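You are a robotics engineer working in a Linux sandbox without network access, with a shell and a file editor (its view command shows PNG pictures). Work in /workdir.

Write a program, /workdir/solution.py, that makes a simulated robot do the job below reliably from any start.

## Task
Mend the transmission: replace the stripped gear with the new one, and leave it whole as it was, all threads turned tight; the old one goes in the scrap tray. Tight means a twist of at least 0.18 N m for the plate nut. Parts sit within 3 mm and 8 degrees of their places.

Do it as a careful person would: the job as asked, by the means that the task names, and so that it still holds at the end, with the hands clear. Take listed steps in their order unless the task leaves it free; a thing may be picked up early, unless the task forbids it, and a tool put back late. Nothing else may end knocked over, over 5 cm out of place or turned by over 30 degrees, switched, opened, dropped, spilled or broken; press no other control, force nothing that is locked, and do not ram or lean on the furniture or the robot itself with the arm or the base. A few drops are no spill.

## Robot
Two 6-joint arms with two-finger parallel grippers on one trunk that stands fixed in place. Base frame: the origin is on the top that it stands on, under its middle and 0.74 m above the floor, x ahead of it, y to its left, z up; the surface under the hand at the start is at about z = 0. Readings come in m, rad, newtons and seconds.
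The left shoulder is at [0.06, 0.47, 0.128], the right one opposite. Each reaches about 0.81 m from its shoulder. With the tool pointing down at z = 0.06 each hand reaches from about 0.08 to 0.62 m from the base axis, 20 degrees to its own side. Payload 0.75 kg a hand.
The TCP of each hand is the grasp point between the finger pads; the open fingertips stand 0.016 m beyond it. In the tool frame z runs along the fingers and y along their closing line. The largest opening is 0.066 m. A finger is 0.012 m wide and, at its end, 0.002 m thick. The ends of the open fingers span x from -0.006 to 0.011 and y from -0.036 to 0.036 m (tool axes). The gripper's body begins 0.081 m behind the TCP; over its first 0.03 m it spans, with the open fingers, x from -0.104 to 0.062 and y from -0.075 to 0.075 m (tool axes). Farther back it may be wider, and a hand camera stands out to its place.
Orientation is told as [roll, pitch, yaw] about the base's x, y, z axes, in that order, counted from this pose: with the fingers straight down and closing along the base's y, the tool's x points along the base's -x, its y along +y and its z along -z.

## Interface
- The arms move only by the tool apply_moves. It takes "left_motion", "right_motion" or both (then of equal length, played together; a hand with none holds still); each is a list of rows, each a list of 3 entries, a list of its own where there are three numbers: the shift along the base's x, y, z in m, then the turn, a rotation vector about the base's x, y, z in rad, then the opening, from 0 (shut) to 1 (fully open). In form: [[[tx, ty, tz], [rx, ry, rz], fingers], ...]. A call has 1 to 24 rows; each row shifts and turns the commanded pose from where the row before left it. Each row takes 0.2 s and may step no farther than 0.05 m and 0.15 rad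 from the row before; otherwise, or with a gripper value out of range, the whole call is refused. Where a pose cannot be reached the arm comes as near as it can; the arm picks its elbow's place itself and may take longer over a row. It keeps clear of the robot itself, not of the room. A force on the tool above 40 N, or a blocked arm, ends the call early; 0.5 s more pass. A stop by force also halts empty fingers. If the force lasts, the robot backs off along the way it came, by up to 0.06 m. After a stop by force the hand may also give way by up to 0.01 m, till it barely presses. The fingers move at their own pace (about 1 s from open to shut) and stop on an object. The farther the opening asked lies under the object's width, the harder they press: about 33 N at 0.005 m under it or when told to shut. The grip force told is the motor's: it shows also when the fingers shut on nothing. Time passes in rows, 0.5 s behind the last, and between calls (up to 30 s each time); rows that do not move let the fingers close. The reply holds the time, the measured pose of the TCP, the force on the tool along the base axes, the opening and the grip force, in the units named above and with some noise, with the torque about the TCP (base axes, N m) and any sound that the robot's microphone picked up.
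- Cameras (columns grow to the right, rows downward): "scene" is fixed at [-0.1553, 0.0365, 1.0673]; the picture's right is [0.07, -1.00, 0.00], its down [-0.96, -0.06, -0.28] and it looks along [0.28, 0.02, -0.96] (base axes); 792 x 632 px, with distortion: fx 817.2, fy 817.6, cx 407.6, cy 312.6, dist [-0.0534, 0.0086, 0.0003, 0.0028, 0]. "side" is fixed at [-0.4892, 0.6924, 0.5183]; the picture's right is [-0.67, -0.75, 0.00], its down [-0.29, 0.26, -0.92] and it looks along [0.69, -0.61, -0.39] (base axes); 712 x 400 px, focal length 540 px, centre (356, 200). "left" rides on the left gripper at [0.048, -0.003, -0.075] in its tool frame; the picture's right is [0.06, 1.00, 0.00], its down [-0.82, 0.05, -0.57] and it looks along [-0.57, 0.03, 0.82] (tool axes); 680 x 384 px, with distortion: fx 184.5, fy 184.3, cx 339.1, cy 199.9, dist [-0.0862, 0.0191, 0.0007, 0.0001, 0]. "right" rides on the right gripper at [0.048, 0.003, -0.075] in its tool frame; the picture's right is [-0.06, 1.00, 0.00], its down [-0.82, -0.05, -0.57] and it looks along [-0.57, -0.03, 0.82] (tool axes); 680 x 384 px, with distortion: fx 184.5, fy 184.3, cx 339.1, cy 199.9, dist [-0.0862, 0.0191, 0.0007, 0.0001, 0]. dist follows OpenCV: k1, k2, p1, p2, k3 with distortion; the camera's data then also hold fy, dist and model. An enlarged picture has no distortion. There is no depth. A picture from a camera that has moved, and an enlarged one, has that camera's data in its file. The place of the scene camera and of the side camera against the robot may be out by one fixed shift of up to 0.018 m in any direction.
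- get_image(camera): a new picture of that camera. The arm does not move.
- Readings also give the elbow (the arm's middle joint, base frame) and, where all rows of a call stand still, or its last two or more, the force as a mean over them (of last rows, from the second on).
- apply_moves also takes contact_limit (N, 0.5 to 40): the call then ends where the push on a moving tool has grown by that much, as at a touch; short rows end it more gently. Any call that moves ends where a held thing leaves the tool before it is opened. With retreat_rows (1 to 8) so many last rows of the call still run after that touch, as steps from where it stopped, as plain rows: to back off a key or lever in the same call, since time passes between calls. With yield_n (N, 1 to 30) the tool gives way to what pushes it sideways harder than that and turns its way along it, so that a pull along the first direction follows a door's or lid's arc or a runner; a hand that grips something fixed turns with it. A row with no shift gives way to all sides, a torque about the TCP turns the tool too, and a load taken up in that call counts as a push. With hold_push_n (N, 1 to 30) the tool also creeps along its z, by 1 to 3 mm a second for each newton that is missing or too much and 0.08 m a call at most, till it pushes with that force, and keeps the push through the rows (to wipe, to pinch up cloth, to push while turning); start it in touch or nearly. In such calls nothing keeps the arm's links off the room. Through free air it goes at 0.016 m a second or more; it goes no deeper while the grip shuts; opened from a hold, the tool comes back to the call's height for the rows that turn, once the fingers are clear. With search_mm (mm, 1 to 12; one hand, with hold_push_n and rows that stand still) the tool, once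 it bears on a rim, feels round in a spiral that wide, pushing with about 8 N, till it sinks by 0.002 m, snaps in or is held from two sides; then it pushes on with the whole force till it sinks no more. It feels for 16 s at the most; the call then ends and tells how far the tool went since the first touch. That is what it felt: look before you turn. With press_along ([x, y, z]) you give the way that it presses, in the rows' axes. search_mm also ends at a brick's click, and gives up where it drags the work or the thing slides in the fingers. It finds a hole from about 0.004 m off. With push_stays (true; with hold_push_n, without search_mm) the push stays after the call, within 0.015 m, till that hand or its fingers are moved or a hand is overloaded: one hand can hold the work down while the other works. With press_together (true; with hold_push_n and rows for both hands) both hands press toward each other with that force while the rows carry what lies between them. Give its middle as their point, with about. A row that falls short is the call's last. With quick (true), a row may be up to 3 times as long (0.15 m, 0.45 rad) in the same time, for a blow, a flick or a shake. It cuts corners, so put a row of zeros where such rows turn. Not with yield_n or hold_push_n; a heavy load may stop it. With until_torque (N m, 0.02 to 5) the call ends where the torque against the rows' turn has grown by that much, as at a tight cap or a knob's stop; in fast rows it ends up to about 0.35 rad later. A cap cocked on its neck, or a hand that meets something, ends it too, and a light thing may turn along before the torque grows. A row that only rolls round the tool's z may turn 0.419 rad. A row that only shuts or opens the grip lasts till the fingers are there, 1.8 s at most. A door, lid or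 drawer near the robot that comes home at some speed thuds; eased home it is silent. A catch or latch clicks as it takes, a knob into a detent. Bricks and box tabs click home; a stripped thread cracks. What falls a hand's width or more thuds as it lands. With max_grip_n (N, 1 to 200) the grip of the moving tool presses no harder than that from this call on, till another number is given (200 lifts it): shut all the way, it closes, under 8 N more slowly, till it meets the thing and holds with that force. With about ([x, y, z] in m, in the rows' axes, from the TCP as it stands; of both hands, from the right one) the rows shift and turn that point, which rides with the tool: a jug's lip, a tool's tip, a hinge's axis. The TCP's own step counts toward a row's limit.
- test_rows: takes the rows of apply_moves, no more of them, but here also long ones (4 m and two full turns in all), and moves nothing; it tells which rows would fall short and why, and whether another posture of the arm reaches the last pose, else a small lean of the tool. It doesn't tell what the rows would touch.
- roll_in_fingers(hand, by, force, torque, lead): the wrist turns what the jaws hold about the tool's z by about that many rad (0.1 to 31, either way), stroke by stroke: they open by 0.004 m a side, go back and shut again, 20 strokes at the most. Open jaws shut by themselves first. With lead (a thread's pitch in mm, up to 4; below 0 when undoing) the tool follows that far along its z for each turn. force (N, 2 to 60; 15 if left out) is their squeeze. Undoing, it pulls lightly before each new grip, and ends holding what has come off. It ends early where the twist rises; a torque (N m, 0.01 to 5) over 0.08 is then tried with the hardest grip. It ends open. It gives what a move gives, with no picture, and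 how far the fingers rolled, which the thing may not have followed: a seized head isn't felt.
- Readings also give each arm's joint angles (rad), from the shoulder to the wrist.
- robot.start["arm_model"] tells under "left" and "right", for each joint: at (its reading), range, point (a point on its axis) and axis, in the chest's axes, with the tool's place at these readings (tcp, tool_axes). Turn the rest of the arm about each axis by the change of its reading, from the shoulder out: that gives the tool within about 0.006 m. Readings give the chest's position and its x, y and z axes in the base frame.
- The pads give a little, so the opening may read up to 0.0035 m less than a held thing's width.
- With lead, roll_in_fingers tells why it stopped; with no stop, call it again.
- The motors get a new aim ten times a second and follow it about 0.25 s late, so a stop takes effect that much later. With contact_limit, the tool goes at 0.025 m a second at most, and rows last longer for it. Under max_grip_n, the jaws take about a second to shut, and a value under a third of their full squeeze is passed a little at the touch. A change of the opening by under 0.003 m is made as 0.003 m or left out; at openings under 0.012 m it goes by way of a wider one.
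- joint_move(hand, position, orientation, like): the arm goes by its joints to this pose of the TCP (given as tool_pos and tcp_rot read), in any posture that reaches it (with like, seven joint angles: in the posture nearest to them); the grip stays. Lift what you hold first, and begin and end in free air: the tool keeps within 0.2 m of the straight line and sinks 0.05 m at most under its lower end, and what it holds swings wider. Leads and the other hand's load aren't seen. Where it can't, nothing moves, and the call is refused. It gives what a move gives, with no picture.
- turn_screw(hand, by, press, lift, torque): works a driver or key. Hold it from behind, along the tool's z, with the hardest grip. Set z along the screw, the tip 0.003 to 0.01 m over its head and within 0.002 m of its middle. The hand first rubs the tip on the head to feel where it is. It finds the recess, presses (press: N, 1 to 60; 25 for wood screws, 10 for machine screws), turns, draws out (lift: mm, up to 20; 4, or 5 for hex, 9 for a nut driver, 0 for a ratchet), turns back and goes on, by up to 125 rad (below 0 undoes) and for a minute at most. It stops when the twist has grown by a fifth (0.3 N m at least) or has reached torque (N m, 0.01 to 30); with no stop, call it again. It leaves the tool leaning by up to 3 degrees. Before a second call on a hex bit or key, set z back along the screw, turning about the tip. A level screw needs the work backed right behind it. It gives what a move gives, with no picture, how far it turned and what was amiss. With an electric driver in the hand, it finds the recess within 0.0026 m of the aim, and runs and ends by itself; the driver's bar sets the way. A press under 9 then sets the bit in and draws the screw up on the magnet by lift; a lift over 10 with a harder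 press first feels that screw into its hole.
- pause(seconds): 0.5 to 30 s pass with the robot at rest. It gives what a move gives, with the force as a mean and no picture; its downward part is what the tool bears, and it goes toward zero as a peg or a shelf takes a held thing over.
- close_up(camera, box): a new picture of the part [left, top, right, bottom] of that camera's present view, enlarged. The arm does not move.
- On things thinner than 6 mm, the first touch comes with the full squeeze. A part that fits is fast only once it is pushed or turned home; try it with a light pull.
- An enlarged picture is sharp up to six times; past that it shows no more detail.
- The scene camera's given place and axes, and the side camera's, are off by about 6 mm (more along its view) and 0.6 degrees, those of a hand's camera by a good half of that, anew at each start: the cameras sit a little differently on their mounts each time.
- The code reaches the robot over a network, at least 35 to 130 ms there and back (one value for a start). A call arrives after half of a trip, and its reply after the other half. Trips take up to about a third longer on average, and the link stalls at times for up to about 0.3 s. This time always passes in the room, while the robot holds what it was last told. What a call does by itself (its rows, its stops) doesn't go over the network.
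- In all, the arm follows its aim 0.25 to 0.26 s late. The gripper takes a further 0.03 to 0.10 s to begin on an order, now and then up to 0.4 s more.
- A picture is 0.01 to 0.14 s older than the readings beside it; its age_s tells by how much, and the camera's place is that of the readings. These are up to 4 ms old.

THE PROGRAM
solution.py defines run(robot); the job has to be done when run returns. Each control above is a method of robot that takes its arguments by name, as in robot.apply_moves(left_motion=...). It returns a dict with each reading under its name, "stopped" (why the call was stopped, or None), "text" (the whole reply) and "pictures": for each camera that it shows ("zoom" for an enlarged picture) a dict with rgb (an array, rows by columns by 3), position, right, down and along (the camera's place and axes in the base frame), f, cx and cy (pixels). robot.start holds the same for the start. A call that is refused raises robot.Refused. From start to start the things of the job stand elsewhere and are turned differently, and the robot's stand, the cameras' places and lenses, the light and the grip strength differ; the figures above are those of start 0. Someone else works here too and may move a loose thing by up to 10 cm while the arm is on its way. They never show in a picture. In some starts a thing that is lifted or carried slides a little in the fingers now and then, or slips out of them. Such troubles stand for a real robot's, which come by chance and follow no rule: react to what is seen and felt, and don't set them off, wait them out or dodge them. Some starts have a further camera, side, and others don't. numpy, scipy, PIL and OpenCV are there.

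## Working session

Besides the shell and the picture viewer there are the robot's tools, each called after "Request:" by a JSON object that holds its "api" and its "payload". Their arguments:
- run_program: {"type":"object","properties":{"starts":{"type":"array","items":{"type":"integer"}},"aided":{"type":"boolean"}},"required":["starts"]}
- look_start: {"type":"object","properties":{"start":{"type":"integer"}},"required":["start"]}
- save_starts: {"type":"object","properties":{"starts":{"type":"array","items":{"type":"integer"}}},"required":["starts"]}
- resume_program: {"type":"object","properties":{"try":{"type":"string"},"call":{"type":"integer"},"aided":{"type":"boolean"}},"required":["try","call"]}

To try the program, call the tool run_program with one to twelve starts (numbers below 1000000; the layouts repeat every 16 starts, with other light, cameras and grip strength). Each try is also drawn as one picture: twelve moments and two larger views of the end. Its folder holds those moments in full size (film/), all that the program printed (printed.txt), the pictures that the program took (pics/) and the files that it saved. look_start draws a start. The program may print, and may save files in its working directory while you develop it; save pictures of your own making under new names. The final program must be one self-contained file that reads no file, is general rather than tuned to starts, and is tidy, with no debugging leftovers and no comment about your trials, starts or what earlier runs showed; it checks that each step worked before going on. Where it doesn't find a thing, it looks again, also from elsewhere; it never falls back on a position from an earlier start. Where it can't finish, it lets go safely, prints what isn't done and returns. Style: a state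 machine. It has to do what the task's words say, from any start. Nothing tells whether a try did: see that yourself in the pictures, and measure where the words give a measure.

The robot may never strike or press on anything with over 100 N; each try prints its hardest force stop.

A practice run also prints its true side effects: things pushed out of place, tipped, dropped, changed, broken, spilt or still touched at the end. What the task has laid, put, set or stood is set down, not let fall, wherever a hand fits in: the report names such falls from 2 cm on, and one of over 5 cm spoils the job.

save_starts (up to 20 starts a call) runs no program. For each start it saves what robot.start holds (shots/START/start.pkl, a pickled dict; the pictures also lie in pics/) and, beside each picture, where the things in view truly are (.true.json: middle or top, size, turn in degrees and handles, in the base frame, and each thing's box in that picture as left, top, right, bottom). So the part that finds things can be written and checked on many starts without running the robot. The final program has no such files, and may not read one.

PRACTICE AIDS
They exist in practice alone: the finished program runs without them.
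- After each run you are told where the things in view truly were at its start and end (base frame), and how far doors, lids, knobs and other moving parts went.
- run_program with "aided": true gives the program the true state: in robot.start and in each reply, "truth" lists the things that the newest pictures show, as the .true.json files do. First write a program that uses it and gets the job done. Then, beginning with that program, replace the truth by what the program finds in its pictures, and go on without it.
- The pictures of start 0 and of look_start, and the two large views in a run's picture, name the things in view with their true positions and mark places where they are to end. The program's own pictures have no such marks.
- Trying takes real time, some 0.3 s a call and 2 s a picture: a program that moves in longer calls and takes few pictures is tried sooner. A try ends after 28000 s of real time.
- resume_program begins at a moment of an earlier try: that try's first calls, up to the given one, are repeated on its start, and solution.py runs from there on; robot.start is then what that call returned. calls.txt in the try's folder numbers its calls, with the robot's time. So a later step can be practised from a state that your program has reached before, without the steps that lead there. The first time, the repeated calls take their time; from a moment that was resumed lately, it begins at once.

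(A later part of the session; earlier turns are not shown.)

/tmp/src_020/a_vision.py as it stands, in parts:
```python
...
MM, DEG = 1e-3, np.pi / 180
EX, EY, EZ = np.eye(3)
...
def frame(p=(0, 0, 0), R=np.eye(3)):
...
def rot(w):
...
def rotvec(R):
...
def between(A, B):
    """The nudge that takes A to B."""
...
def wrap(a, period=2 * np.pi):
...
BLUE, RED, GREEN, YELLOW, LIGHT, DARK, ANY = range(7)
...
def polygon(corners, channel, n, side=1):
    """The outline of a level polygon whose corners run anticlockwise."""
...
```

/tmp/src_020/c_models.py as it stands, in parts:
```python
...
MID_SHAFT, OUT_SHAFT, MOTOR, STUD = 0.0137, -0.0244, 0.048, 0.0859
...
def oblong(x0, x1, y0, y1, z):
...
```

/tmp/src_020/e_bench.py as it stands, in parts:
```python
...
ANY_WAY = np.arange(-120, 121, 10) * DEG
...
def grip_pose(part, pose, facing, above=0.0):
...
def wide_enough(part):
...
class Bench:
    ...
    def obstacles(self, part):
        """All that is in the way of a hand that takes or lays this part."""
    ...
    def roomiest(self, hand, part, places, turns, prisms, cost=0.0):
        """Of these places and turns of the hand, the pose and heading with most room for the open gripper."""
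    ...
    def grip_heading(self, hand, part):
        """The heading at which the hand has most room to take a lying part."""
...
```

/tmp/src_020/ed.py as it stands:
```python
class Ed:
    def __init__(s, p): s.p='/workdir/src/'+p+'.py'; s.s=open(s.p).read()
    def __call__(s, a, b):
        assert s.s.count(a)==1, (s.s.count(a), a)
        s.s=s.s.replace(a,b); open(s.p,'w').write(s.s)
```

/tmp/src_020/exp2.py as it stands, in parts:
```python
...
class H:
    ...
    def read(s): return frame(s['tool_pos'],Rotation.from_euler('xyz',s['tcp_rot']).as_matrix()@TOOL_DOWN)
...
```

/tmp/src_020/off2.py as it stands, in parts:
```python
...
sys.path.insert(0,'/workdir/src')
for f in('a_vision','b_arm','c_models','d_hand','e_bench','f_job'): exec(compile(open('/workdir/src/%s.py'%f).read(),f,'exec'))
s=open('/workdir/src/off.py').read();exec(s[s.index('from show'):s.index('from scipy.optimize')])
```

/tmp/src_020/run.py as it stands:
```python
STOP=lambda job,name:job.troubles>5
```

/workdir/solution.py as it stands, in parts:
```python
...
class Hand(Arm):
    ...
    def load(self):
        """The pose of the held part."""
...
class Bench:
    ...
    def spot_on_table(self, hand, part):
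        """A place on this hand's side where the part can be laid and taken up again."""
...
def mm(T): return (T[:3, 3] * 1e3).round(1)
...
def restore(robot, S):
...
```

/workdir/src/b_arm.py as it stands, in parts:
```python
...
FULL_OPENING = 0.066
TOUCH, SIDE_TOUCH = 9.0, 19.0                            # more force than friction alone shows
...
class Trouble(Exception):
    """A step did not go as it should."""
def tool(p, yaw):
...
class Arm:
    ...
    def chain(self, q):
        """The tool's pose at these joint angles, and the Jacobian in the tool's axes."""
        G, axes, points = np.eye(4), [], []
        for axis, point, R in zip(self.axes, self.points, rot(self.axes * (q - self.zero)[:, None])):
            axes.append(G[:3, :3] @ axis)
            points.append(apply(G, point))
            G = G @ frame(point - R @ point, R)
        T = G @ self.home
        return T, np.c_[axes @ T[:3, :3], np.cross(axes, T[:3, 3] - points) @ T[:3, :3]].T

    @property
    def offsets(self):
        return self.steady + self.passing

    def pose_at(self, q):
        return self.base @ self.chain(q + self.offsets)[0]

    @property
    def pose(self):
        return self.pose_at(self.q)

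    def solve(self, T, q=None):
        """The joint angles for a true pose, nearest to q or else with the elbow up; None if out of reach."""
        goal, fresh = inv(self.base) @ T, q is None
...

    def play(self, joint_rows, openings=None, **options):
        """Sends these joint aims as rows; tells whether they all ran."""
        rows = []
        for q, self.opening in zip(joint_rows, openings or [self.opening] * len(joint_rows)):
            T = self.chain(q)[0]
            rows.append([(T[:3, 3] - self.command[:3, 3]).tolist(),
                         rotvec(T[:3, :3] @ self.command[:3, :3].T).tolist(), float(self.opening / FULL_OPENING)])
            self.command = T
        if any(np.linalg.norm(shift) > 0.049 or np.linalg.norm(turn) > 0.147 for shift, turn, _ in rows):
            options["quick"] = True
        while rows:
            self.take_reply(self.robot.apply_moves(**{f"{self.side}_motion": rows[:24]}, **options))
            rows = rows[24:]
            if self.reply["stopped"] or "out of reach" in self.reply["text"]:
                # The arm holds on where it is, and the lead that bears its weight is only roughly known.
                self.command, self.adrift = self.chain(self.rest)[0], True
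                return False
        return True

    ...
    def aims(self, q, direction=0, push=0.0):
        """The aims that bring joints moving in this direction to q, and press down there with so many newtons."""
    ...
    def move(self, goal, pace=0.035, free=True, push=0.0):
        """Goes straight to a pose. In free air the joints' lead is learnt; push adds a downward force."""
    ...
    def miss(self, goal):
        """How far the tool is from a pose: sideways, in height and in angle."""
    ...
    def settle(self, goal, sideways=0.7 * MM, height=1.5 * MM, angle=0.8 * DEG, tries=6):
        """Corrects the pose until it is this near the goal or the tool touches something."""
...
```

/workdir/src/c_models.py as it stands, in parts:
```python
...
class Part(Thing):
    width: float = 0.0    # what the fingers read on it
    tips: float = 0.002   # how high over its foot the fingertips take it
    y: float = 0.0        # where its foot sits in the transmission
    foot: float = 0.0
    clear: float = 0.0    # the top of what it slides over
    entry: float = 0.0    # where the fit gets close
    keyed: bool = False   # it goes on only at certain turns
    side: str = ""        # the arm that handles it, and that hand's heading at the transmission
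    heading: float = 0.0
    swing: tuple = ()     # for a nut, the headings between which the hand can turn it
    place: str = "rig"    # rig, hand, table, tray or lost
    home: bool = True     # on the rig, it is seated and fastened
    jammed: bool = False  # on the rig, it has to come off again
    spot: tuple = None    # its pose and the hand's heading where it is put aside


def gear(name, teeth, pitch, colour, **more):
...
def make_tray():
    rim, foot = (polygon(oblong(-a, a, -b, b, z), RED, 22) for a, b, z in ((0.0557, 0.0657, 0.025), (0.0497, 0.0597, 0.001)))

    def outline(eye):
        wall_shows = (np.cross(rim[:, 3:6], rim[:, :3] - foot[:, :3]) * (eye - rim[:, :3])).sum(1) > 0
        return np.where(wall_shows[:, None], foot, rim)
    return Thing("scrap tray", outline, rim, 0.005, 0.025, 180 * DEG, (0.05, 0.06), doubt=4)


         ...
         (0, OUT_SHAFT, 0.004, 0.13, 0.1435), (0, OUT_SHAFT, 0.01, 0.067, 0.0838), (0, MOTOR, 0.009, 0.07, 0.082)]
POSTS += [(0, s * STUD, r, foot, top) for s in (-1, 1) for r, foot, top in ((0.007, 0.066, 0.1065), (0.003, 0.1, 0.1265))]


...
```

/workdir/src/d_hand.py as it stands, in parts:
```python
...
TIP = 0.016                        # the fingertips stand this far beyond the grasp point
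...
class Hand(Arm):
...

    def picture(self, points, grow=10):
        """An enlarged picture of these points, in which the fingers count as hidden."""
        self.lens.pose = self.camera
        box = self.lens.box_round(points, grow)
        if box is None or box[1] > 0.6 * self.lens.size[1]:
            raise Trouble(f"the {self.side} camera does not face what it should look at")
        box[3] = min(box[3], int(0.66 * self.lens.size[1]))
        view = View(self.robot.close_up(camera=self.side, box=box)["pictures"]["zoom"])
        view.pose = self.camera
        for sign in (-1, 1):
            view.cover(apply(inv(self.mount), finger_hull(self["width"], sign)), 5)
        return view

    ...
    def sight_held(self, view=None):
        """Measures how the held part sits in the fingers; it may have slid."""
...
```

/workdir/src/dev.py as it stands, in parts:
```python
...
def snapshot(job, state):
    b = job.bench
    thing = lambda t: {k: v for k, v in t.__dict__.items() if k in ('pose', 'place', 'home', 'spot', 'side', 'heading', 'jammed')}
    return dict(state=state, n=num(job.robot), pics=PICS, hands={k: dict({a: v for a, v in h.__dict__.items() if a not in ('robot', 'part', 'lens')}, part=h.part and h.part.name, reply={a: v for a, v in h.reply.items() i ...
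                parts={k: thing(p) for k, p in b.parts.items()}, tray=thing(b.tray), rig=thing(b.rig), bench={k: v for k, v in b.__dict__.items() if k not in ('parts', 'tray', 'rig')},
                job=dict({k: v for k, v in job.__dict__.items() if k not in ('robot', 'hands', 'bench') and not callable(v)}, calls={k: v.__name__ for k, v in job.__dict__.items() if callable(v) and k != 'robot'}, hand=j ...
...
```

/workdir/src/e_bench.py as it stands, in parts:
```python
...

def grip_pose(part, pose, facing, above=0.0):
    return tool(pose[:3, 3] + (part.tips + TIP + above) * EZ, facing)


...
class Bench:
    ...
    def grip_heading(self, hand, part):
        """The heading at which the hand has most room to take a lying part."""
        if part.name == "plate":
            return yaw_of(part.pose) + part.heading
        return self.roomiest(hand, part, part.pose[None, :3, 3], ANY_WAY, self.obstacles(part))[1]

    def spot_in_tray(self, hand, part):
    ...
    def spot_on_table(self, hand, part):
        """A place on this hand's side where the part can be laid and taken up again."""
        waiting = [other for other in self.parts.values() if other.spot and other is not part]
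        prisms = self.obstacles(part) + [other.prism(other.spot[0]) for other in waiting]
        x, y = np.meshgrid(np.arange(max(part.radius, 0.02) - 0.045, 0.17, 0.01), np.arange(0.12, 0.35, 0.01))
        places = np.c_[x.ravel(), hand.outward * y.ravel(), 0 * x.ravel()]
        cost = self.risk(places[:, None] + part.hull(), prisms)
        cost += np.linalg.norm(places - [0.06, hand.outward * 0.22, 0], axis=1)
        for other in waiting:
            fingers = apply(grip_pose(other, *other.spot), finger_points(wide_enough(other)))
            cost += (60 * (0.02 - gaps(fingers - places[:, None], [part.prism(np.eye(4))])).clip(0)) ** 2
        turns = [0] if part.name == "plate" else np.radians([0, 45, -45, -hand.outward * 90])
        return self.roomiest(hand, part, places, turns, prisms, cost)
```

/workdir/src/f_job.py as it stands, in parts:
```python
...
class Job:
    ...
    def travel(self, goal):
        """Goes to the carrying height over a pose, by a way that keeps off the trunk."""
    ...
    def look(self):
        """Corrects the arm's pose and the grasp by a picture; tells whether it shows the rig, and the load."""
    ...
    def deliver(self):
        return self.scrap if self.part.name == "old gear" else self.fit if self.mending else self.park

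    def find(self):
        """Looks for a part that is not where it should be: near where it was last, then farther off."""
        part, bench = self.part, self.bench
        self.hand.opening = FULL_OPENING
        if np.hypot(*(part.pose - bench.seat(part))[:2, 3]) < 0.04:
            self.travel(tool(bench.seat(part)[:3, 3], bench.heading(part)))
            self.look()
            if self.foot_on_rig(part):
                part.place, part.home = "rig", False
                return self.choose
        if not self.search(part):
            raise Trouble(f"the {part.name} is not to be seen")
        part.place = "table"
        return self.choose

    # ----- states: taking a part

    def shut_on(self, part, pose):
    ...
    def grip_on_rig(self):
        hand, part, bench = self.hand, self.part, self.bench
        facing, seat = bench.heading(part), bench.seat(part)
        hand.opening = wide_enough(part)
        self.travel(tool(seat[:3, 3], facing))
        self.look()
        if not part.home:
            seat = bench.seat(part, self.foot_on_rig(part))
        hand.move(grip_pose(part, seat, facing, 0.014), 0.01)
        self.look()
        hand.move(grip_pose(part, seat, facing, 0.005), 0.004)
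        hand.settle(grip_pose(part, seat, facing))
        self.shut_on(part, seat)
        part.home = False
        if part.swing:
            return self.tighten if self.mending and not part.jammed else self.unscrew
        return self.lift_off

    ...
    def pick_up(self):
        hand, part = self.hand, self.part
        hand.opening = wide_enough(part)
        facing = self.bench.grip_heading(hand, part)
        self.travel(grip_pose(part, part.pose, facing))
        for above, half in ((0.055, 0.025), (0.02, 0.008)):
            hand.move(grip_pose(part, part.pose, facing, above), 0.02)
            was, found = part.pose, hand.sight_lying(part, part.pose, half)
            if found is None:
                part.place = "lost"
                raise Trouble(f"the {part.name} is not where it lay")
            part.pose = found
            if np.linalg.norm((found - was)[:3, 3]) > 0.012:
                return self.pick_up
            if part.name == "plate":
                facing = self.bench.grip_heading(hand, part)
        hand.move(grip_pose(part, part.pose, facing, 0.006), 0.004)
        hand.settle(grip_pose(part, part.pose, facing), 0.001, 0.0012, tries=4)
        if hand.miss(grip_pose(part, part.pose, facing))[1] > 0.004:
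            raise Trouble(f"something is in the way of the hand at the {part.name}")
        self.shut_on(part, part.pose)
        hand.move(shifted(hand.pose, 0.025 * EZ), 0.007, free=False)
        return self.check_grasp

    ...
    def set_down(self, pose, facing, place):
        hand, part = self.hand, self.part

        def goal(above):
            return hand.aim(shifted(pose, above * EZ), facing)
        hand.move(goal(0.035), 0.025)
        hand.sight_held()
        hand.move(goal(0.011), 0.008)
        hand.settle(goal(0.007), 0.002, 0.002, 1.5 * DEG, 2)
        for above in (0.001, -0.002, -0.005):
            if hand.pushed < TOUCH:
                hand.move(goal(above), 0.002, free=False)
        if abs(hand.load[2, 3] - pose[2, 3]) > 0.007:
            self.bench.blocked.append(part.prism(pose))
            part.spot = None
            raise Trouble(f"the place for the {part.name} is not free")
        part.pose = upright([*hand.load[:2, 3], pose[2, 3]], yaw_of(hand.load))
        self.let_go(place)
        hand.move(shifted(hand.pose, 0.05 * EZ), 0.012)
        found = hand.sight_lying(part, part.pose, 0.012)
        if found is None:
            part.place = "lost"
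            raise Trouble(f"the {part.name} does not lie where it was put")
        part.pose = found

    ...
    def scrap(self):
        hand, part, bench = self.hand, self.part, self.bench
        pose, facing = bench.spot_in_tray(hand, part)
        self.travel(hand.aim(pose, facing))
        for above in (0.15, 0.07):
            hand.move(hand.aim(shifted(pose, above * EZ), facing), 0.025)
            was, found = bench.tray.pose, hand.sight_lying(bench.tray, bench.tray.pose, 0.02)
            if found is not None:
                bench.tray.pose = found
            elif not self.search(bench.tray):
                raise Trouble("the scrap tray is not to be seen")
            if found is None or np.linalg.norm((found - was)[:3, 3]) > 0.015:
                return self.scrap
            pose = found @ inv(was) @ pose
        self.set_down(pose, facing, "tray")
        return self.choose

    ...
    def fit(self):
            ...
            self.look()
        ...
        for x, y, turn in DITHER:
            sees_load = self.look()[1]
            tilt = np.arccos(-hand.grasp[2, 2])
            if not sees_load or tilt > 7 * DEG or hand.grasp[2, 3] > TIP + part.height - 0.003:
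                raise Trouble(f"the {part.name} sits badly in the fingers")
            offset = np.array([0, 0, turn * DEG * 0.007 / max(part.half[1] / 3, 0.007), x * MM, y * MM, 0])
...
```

```bash
cd /workdir; cp -r src /tmp/src_021; cat > /tmp/e2.py <<'EOF'
exec(open('/workdir/src/ed.py').read())
rep=Ed('b_arm')
rep('''    def play(self, joint_rows, openings=None, **options):
        """Sends these joint aims as rows; tells whether they all ran."""
        rows = []
        for q, self.opening in zip(joint_rows, openings or [self.opening] * len(joint_rows)):
            T = self.chain(q)[0]
            rows.append([(T[:3, 3] - self.command[:3, 3]).tolist(),
                         rotvec(T[:3, :3] @ self.command[:3, :3].T).tolist(), float(self.opening / FULL_OPENING)])
            self.command = T
''','''    def row(self, T):
        """The row that takes the commanded pose to T."""
        return [(T[:3, 3] - self.command[:3, 3]).tolist(), rotvec(T[:3, :3] @ self.command[:3, :3].T).tolist(),
                float(self.opening / FULL_OPENING)]

    def allowed(self, goal):
        """Whether the robot would go straight to this pose, rather than stop short to keep clear of itself."""
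        q = self.solve(goal)
        if q is None:
            return False
        row = self.row(self.chain(self.aims(q))[0])
        return "fall short" not in self.robot.test_rows(**{f"{self.side}_motion": [row]})["text"]

    def play(self, joint_rows, openings=None, **options):
        """Sends these joint aims as rows; tells whether they all ran."""
        rows = []
        for q, self.opening in zip(joint_rows, openings or [self.opening] * len(joint_rows)):
            T = self.chain(q)[0]
            rows.append(self.row(T))
            self.command = T
''')
rep=Ed('c_models')
rep('''    spot: tuple = None    # its pose and the hand's heading where it is put aside
''','''    spot: tuple = None    # its pose and the hand's heading where it is put aside
    shunned: tuple = ()   # headings at which the hand failed to take it where it lies
''')
rep('''    rim, foot = (polygon(oblong(-a, a, -b, b, z), RED, 22) for a, b, z in ((0.0557, 0.0657, 0.025), (0.0497, 0.0597, 0.001)))
''','''    rim = polygon(oblong(-0.0557, 0.0557, -0.0657, 0.0657, 0.025), RED, 22)
    foot = polygon(oblong(-0.0497, 0.0497, -0.0597, 0.0597, 0.001), RED, 22)
''')
rep('''POSTS += [(0, s * STUD, r, foot, top) for s in (-1, 1) for r, foot, top in ((0.007, 0.066, 0.1065), (0.003, 0.1, 0.1265))]
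''','''POSTS += [(0, s * STUD, *size) for s in (-1, 1) for size in ((0.007, 0.066, 0.1065), (0.003, 0.1, 0.1265))]
''')
rep=Ed('d_hand')
rep('''    def picture(self, points, grow=10):''','''    @property
    def sits_well(self):
        """Whether the held part is square to the fingers and deep enough between them."""
        return -self.grasp[2, 2] > np.cos(7 * DEG) and self.grasp[2, 3] < TIP + self.part.height - 0.003

    def picture(self, points, grow=10):''')
rep=Ed('e_bench')
rep('''def grip_pose(part, pose, facing, above=0.0):
    return tool(pose[:3, 3] + (part.tips + TIP + above) * EZ, facing)
''','''def grip_pose(part, pose, facing, above=0.0, lean=0.0):
    """The tool's pose at a part; a lean takes the gripper's body back from the side that its camera is on."""
    return tool(pose[:3, 3] + (part.tips + TIP + above) * EZ, facing) @ frame(R=rot(lean * EY))
''')
rep('''        return self.roomiest(hand, part, part.pose[None, :3, 3], ANY_WAY, self.obstacles(part))[1]
''','''        turns = [turn for turn in ANY_WAY if all(abs(wrap(hand.facing + turn - h)) > 25 * DEG for h in part.shunned)]
        return self.roomiest(hand, part, part.pose[None, :3, 3], turns or ANY_WAY, self.obstacles(part))[1]
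''')
rep('''        x, y = np.meshgrid(np.arange(max(part.radius, 0.02) - 0.045, 0.17, 0.01), np.arange(0.12, 0.35, 0.01))
''','''        x, y = np.meshgrid(np.arange(max(part.radius, 0.02) - 0.045, 0.2, 0.01), np.arange(0.12, 0.36, 0.01))
''')
rep('''        cost += np.linalg.norm(places - [0.06, hand.outward * 0.22, 0], axis=1)
''','''        cost += np.linalg.norm(places - [0.06, hand.outward * 0.22, 0], axis=1)
        cost += (60 * (0.195 - np.hypot(*(places - hand.points[0])[:, :2].T)).clip(0)) ** 2
''')
rep=Ed('f_job')
rep('''        return self.scrap if self.part.name == "old gear" else self.fit if self.mending else self.park
''','''        if self.part.name == "old gear":
            return self.scrap
        return self.fit if self.mending and self.hand.sits_well else self.park
''')
rep('''            sees_load = self.look()[1]
            tilt = np.arccos(-hand.grasp[2, 2])
            if not sees_load or tilt > 7 * DEG or hand.grasp[2, 3] > TIP + part.height - 0.003:
''','''            if not (self.look()[1] and hand.sits_well):
''')
rep('''        part.place = "table"
        return self.choose

    # ----- states: taking''','''        part.place, part.shunned = "table", ()
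        return self.choose

    # ----- states: taking''')
rep('''        hand.opening = wide_enough(part)
        facing = self.bench.grip_heading(hand, part)
        self.travel(grip_pose(part, part.pose, facing))
        for above, half in ((0.055, 0.025), (0.02, 0.008)):
            hand.move(grip_pose(part, part.pose, facing, above), 0.02)
''','''        hand.opening = wide_enough(part)
        facing = self.bench.grip_heading(hand, part)
        part.shunned += (facing,)
        self.travel(grip_pose(part, part.pose, facing))
        for lean in np.radians([0, 5, 12, 20]):
            if hand.allowed(grip_pose(part, part.pose, facing, -0.005, lean)):
                break

        def goal(above=0.0):
            return grip_pose(part, part.pose, facing, above + 0.005 * lean, lean)
        for above, half in ((0.055, 0.025), (0.02, 0.008)):
            hand.move(goal(above), 0.02)
''')
rep('''            if np.linalg.norm((found - was)[:3, 3]) > 0.012:
                return self.pick_up
''','''            if np.linalg.norm((found - was)[:3, 3]) > 0.012:
                part.shunned = ()
                return self.pick_up
''')
rep('''        hand.move(grip_pose(part, part.pose, facing, 0.006), 0.004)
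        hand.settle(grip_pose(part, part.pose, facing), 0.001, 0.0012, tries=4)
        if hand.miss(grip_pose(part, part.pose, facing))[1] > 0.004:
            raise Trouble(f"something is in the way of the hand at the {part.name}")
        self.shut_on(part, part.pose)
''','''        hand.move(goal(0.006), 0.004)
        hand.settle(goal(), 0.001, 0.0012, tries=4)
        if hand.miss(goal())[1] > 0.004:
            raise Trouble(f"something is in the way of the hand at the {part.name}")
        self.shut_on(part, part.pose)
        part.shunned = ()
''')
rep('''        hand.move(goal(0.035), 0.025)
        hand.sight_held()
        hand.move(goal(0.011), 0.008)
        hand.settle(goal(0.007), 0.002, 0.002, 1.5 * DEG, 2)
        for above in (0.001, -0.002, -0.005):
            if hand.pushed < TOUCH:
                hand.move(goal(above), 0.002, free=False)
        if abs''','''        if hand.allowed(goal(-0.008)):
            hand.move(goal(0.035), 0.025)
            hand.sight_held()
            hand.move(goal(0.011), 0.008)
            hand.settle(goal(0.007), 0.002, 0.002, 1.5 * DEG, 2)
            for above in (0.001, -0.002, -0.005):
                if hand.pushed < TOUCH:
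                    hand.move(goal(above), 0.002, free=False)
        if abs''')
rep('''            if found is None or np.linalg.norm((found - was)[:3, 3]) > 0.015:
''','''            if found is None or np.linalg.norm(between(was, found) * [0, 0, 0.06, 1, 1, 1]) > 0.015:
''')
rep=Ed('dev')
rep("'heading', 'jammed')","'heading', 'jammed', 'shunned')")
EOF
python3 /tmp/e2.py; ./mk.sh src/run.py; cat src/off2.py; cat > /tmp/sp.py <<'EOF'
exec(open('/workdir/src/off2.py').read())
import pickle
EOF
sed -n 1,30p src/off.py
```

```text
1794 solution.py
import pickle,sys,json,time
sys.path.insert(0,'/workdir/src')
for f in('a_vision','b_arm','c_models','d_hand','e_bench','f_job'): exec(compile(open('/workdir/src/%s.py'%f).read(),f,'exec'))
s=open('/workdir/src/off.py').read();exec(s[s.index('from show'):s.index('from scipy.optimize')])
import pickle,sys,json
sys.path.insert(0,'/workdir/src')
exec(open('/workdir/src/a_vision.py').read())
from show import sheet_imgs
np.set_printoptions(suppress=True,linewidth=200,precision=4)
RIG=upright([.14,.06,0])
def loadD(run):
    D=pickle.load(open('/workdir/runs/%s/data.pkl'%run,'rb'))
    for d in D:
        if d['pic']['rgb'].ndim<3: d['pic']['rgb']=cv2.imdecode(d['pic']['rgb'],1)
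    return D
def view_of(D,i):
    d=D[i];v=View(d['pic'])
    if 'true' in d:
        v.pose=d['true']@d['mount']
        for j in (i,i-1):
            if 'fit' in D[j] and np.allclose(D[j]['read'],d['read'],atol=3e-3): v.pose=D[j]['fit'];break
    return v
def rect(v,c,half,n=600,grid=True,gain=1.0):
    s=(np.arange(n)+.5)/n*2*half-half
    P=np.stack(np.broadcast_arrays(c[0]+s[None,:],c[1]-s[:,None],c[2]),-1)
    im=(255*(v.sample(v.pixel(P)).clip(0,255)/255)**(1/gain)).astype(np.uint8).copy()
    if grid:
        for r in np.arange(.005,half,.005): cv2.circle(im,(n//2*16-8,n//2*16-8),int(r/half*n/2*16),(0,255,0),1,cv2.LINE_AA,4)
    return im
def draw(v,pose,edges,good=None,up=1):
    im=cv2.resize(v.rgb.clip(0,255).astype(np.uint8),None,fx=up,fy=up,interpolation=cv2.INTER_CUBIC)
    uv=(v.project(apply(pose,edges[:,:3]))+.5)*up-.5
    for k,p in enumerate(uv):
        if np.abs(p).max()<5000: cv2.circle(im,(int(p[0]*16),int(p[1]*16)),18,(0,255,0) if good is None or good[k] else (255,0,255),-1,cv2.LINE_AA,4)
```

```bash
cd /workdir; mkdir -p /tmp/w; cat > src/spots.py <<'EOF'
import os,sys,types; os.chdir('/tmp/w')
exec(open('/workdir/solution.py').read())
robot=types.SimpleNamespace(start={},_n=0)
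for runname in sys.argv[1:]:
    pics,states=pickle.load(open('/workdir/runs/%s/states.pkl'%runname,'rb'))
    S=[S for S in map(pickle.loads,states) if S['state']=='choose'][0]; S['pics']=pics
    job=restore(robot,S); b=job.bench
    for p in b.parts.values(): p.spot=None
    t=time.time()
    for part in sorted(b.fitted, key=lambda part: -part.radius - part.half[1]):
        if part.name!='old gear': part.spot=b.spot_on_table(job.hands[part.side],part)
    print(runname,' '.join('%s(%d,%d,%d)'%(p.name[:2]+p.name[-1],*mm(p.spot[0])[:2],p.spot[1]/DEG) for p in b.parts.values() if p.spot),'%.0fs'%(time.time()-t))
EOF
python3 src/spots.py 021_start10{0,1,2,4,8,9} 021_start111
```

```text
021_start100 let(-15,290,-90) rit(115,-270,135) ker(115,-180,180) puy(-23,-190,90) ple(55,-220,90) spr(185,-320,90) our(-20,-260,45) pin(15,230,-90) 3s
021_start101 let(155,300,-90) rit(165,-310,90) ker(125,-180,180) puy(-23,-190,90) ple(65,-220,90) spr(125,-250,180) our(-20,-260,90) pin(25,220,-90) 3s
021_start102 let(135,290,-90) rit(195,-330,90) ker(125,-280,180) puy(-23,-190,90) ple(65,-220,90) spr(125,-190,180) our(-20,-260,90) pin(5,260,-90) 3s
021_start104 let(-25,280,-90) rit(135,-280,90) ker(135,-230,90) puy(-23,-200,90) ple(65,-220,90) spr(185,-320,90) our(-20,-270,90) pin(15,230,-90) 3s
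021_start108 let(-15,290,-90) rit(-25,-220,90) ker(-25,-270,90) puy(146,-290,90) ple(55,-220,90) spr(-15,-180,90) our(149,-220,90) pin(15,230,-90) 3s
021_start109 let(-25,290,-90) rit(195,-330,90) ker(125,-150,180) puy(-23,-190,90) ple(65,-220,90) spr(125,-260,180) our(-20,-260,90) pin(5,230,-90) 3s
021_start111 let(135,290,-90) rit(185,-320,90) ker(115,-180,180) puy(-23,-190,90) ple(55,-220,90) spr(115,-260,180) our(-20,-260,45) pin(15,280,-90) 3s
```

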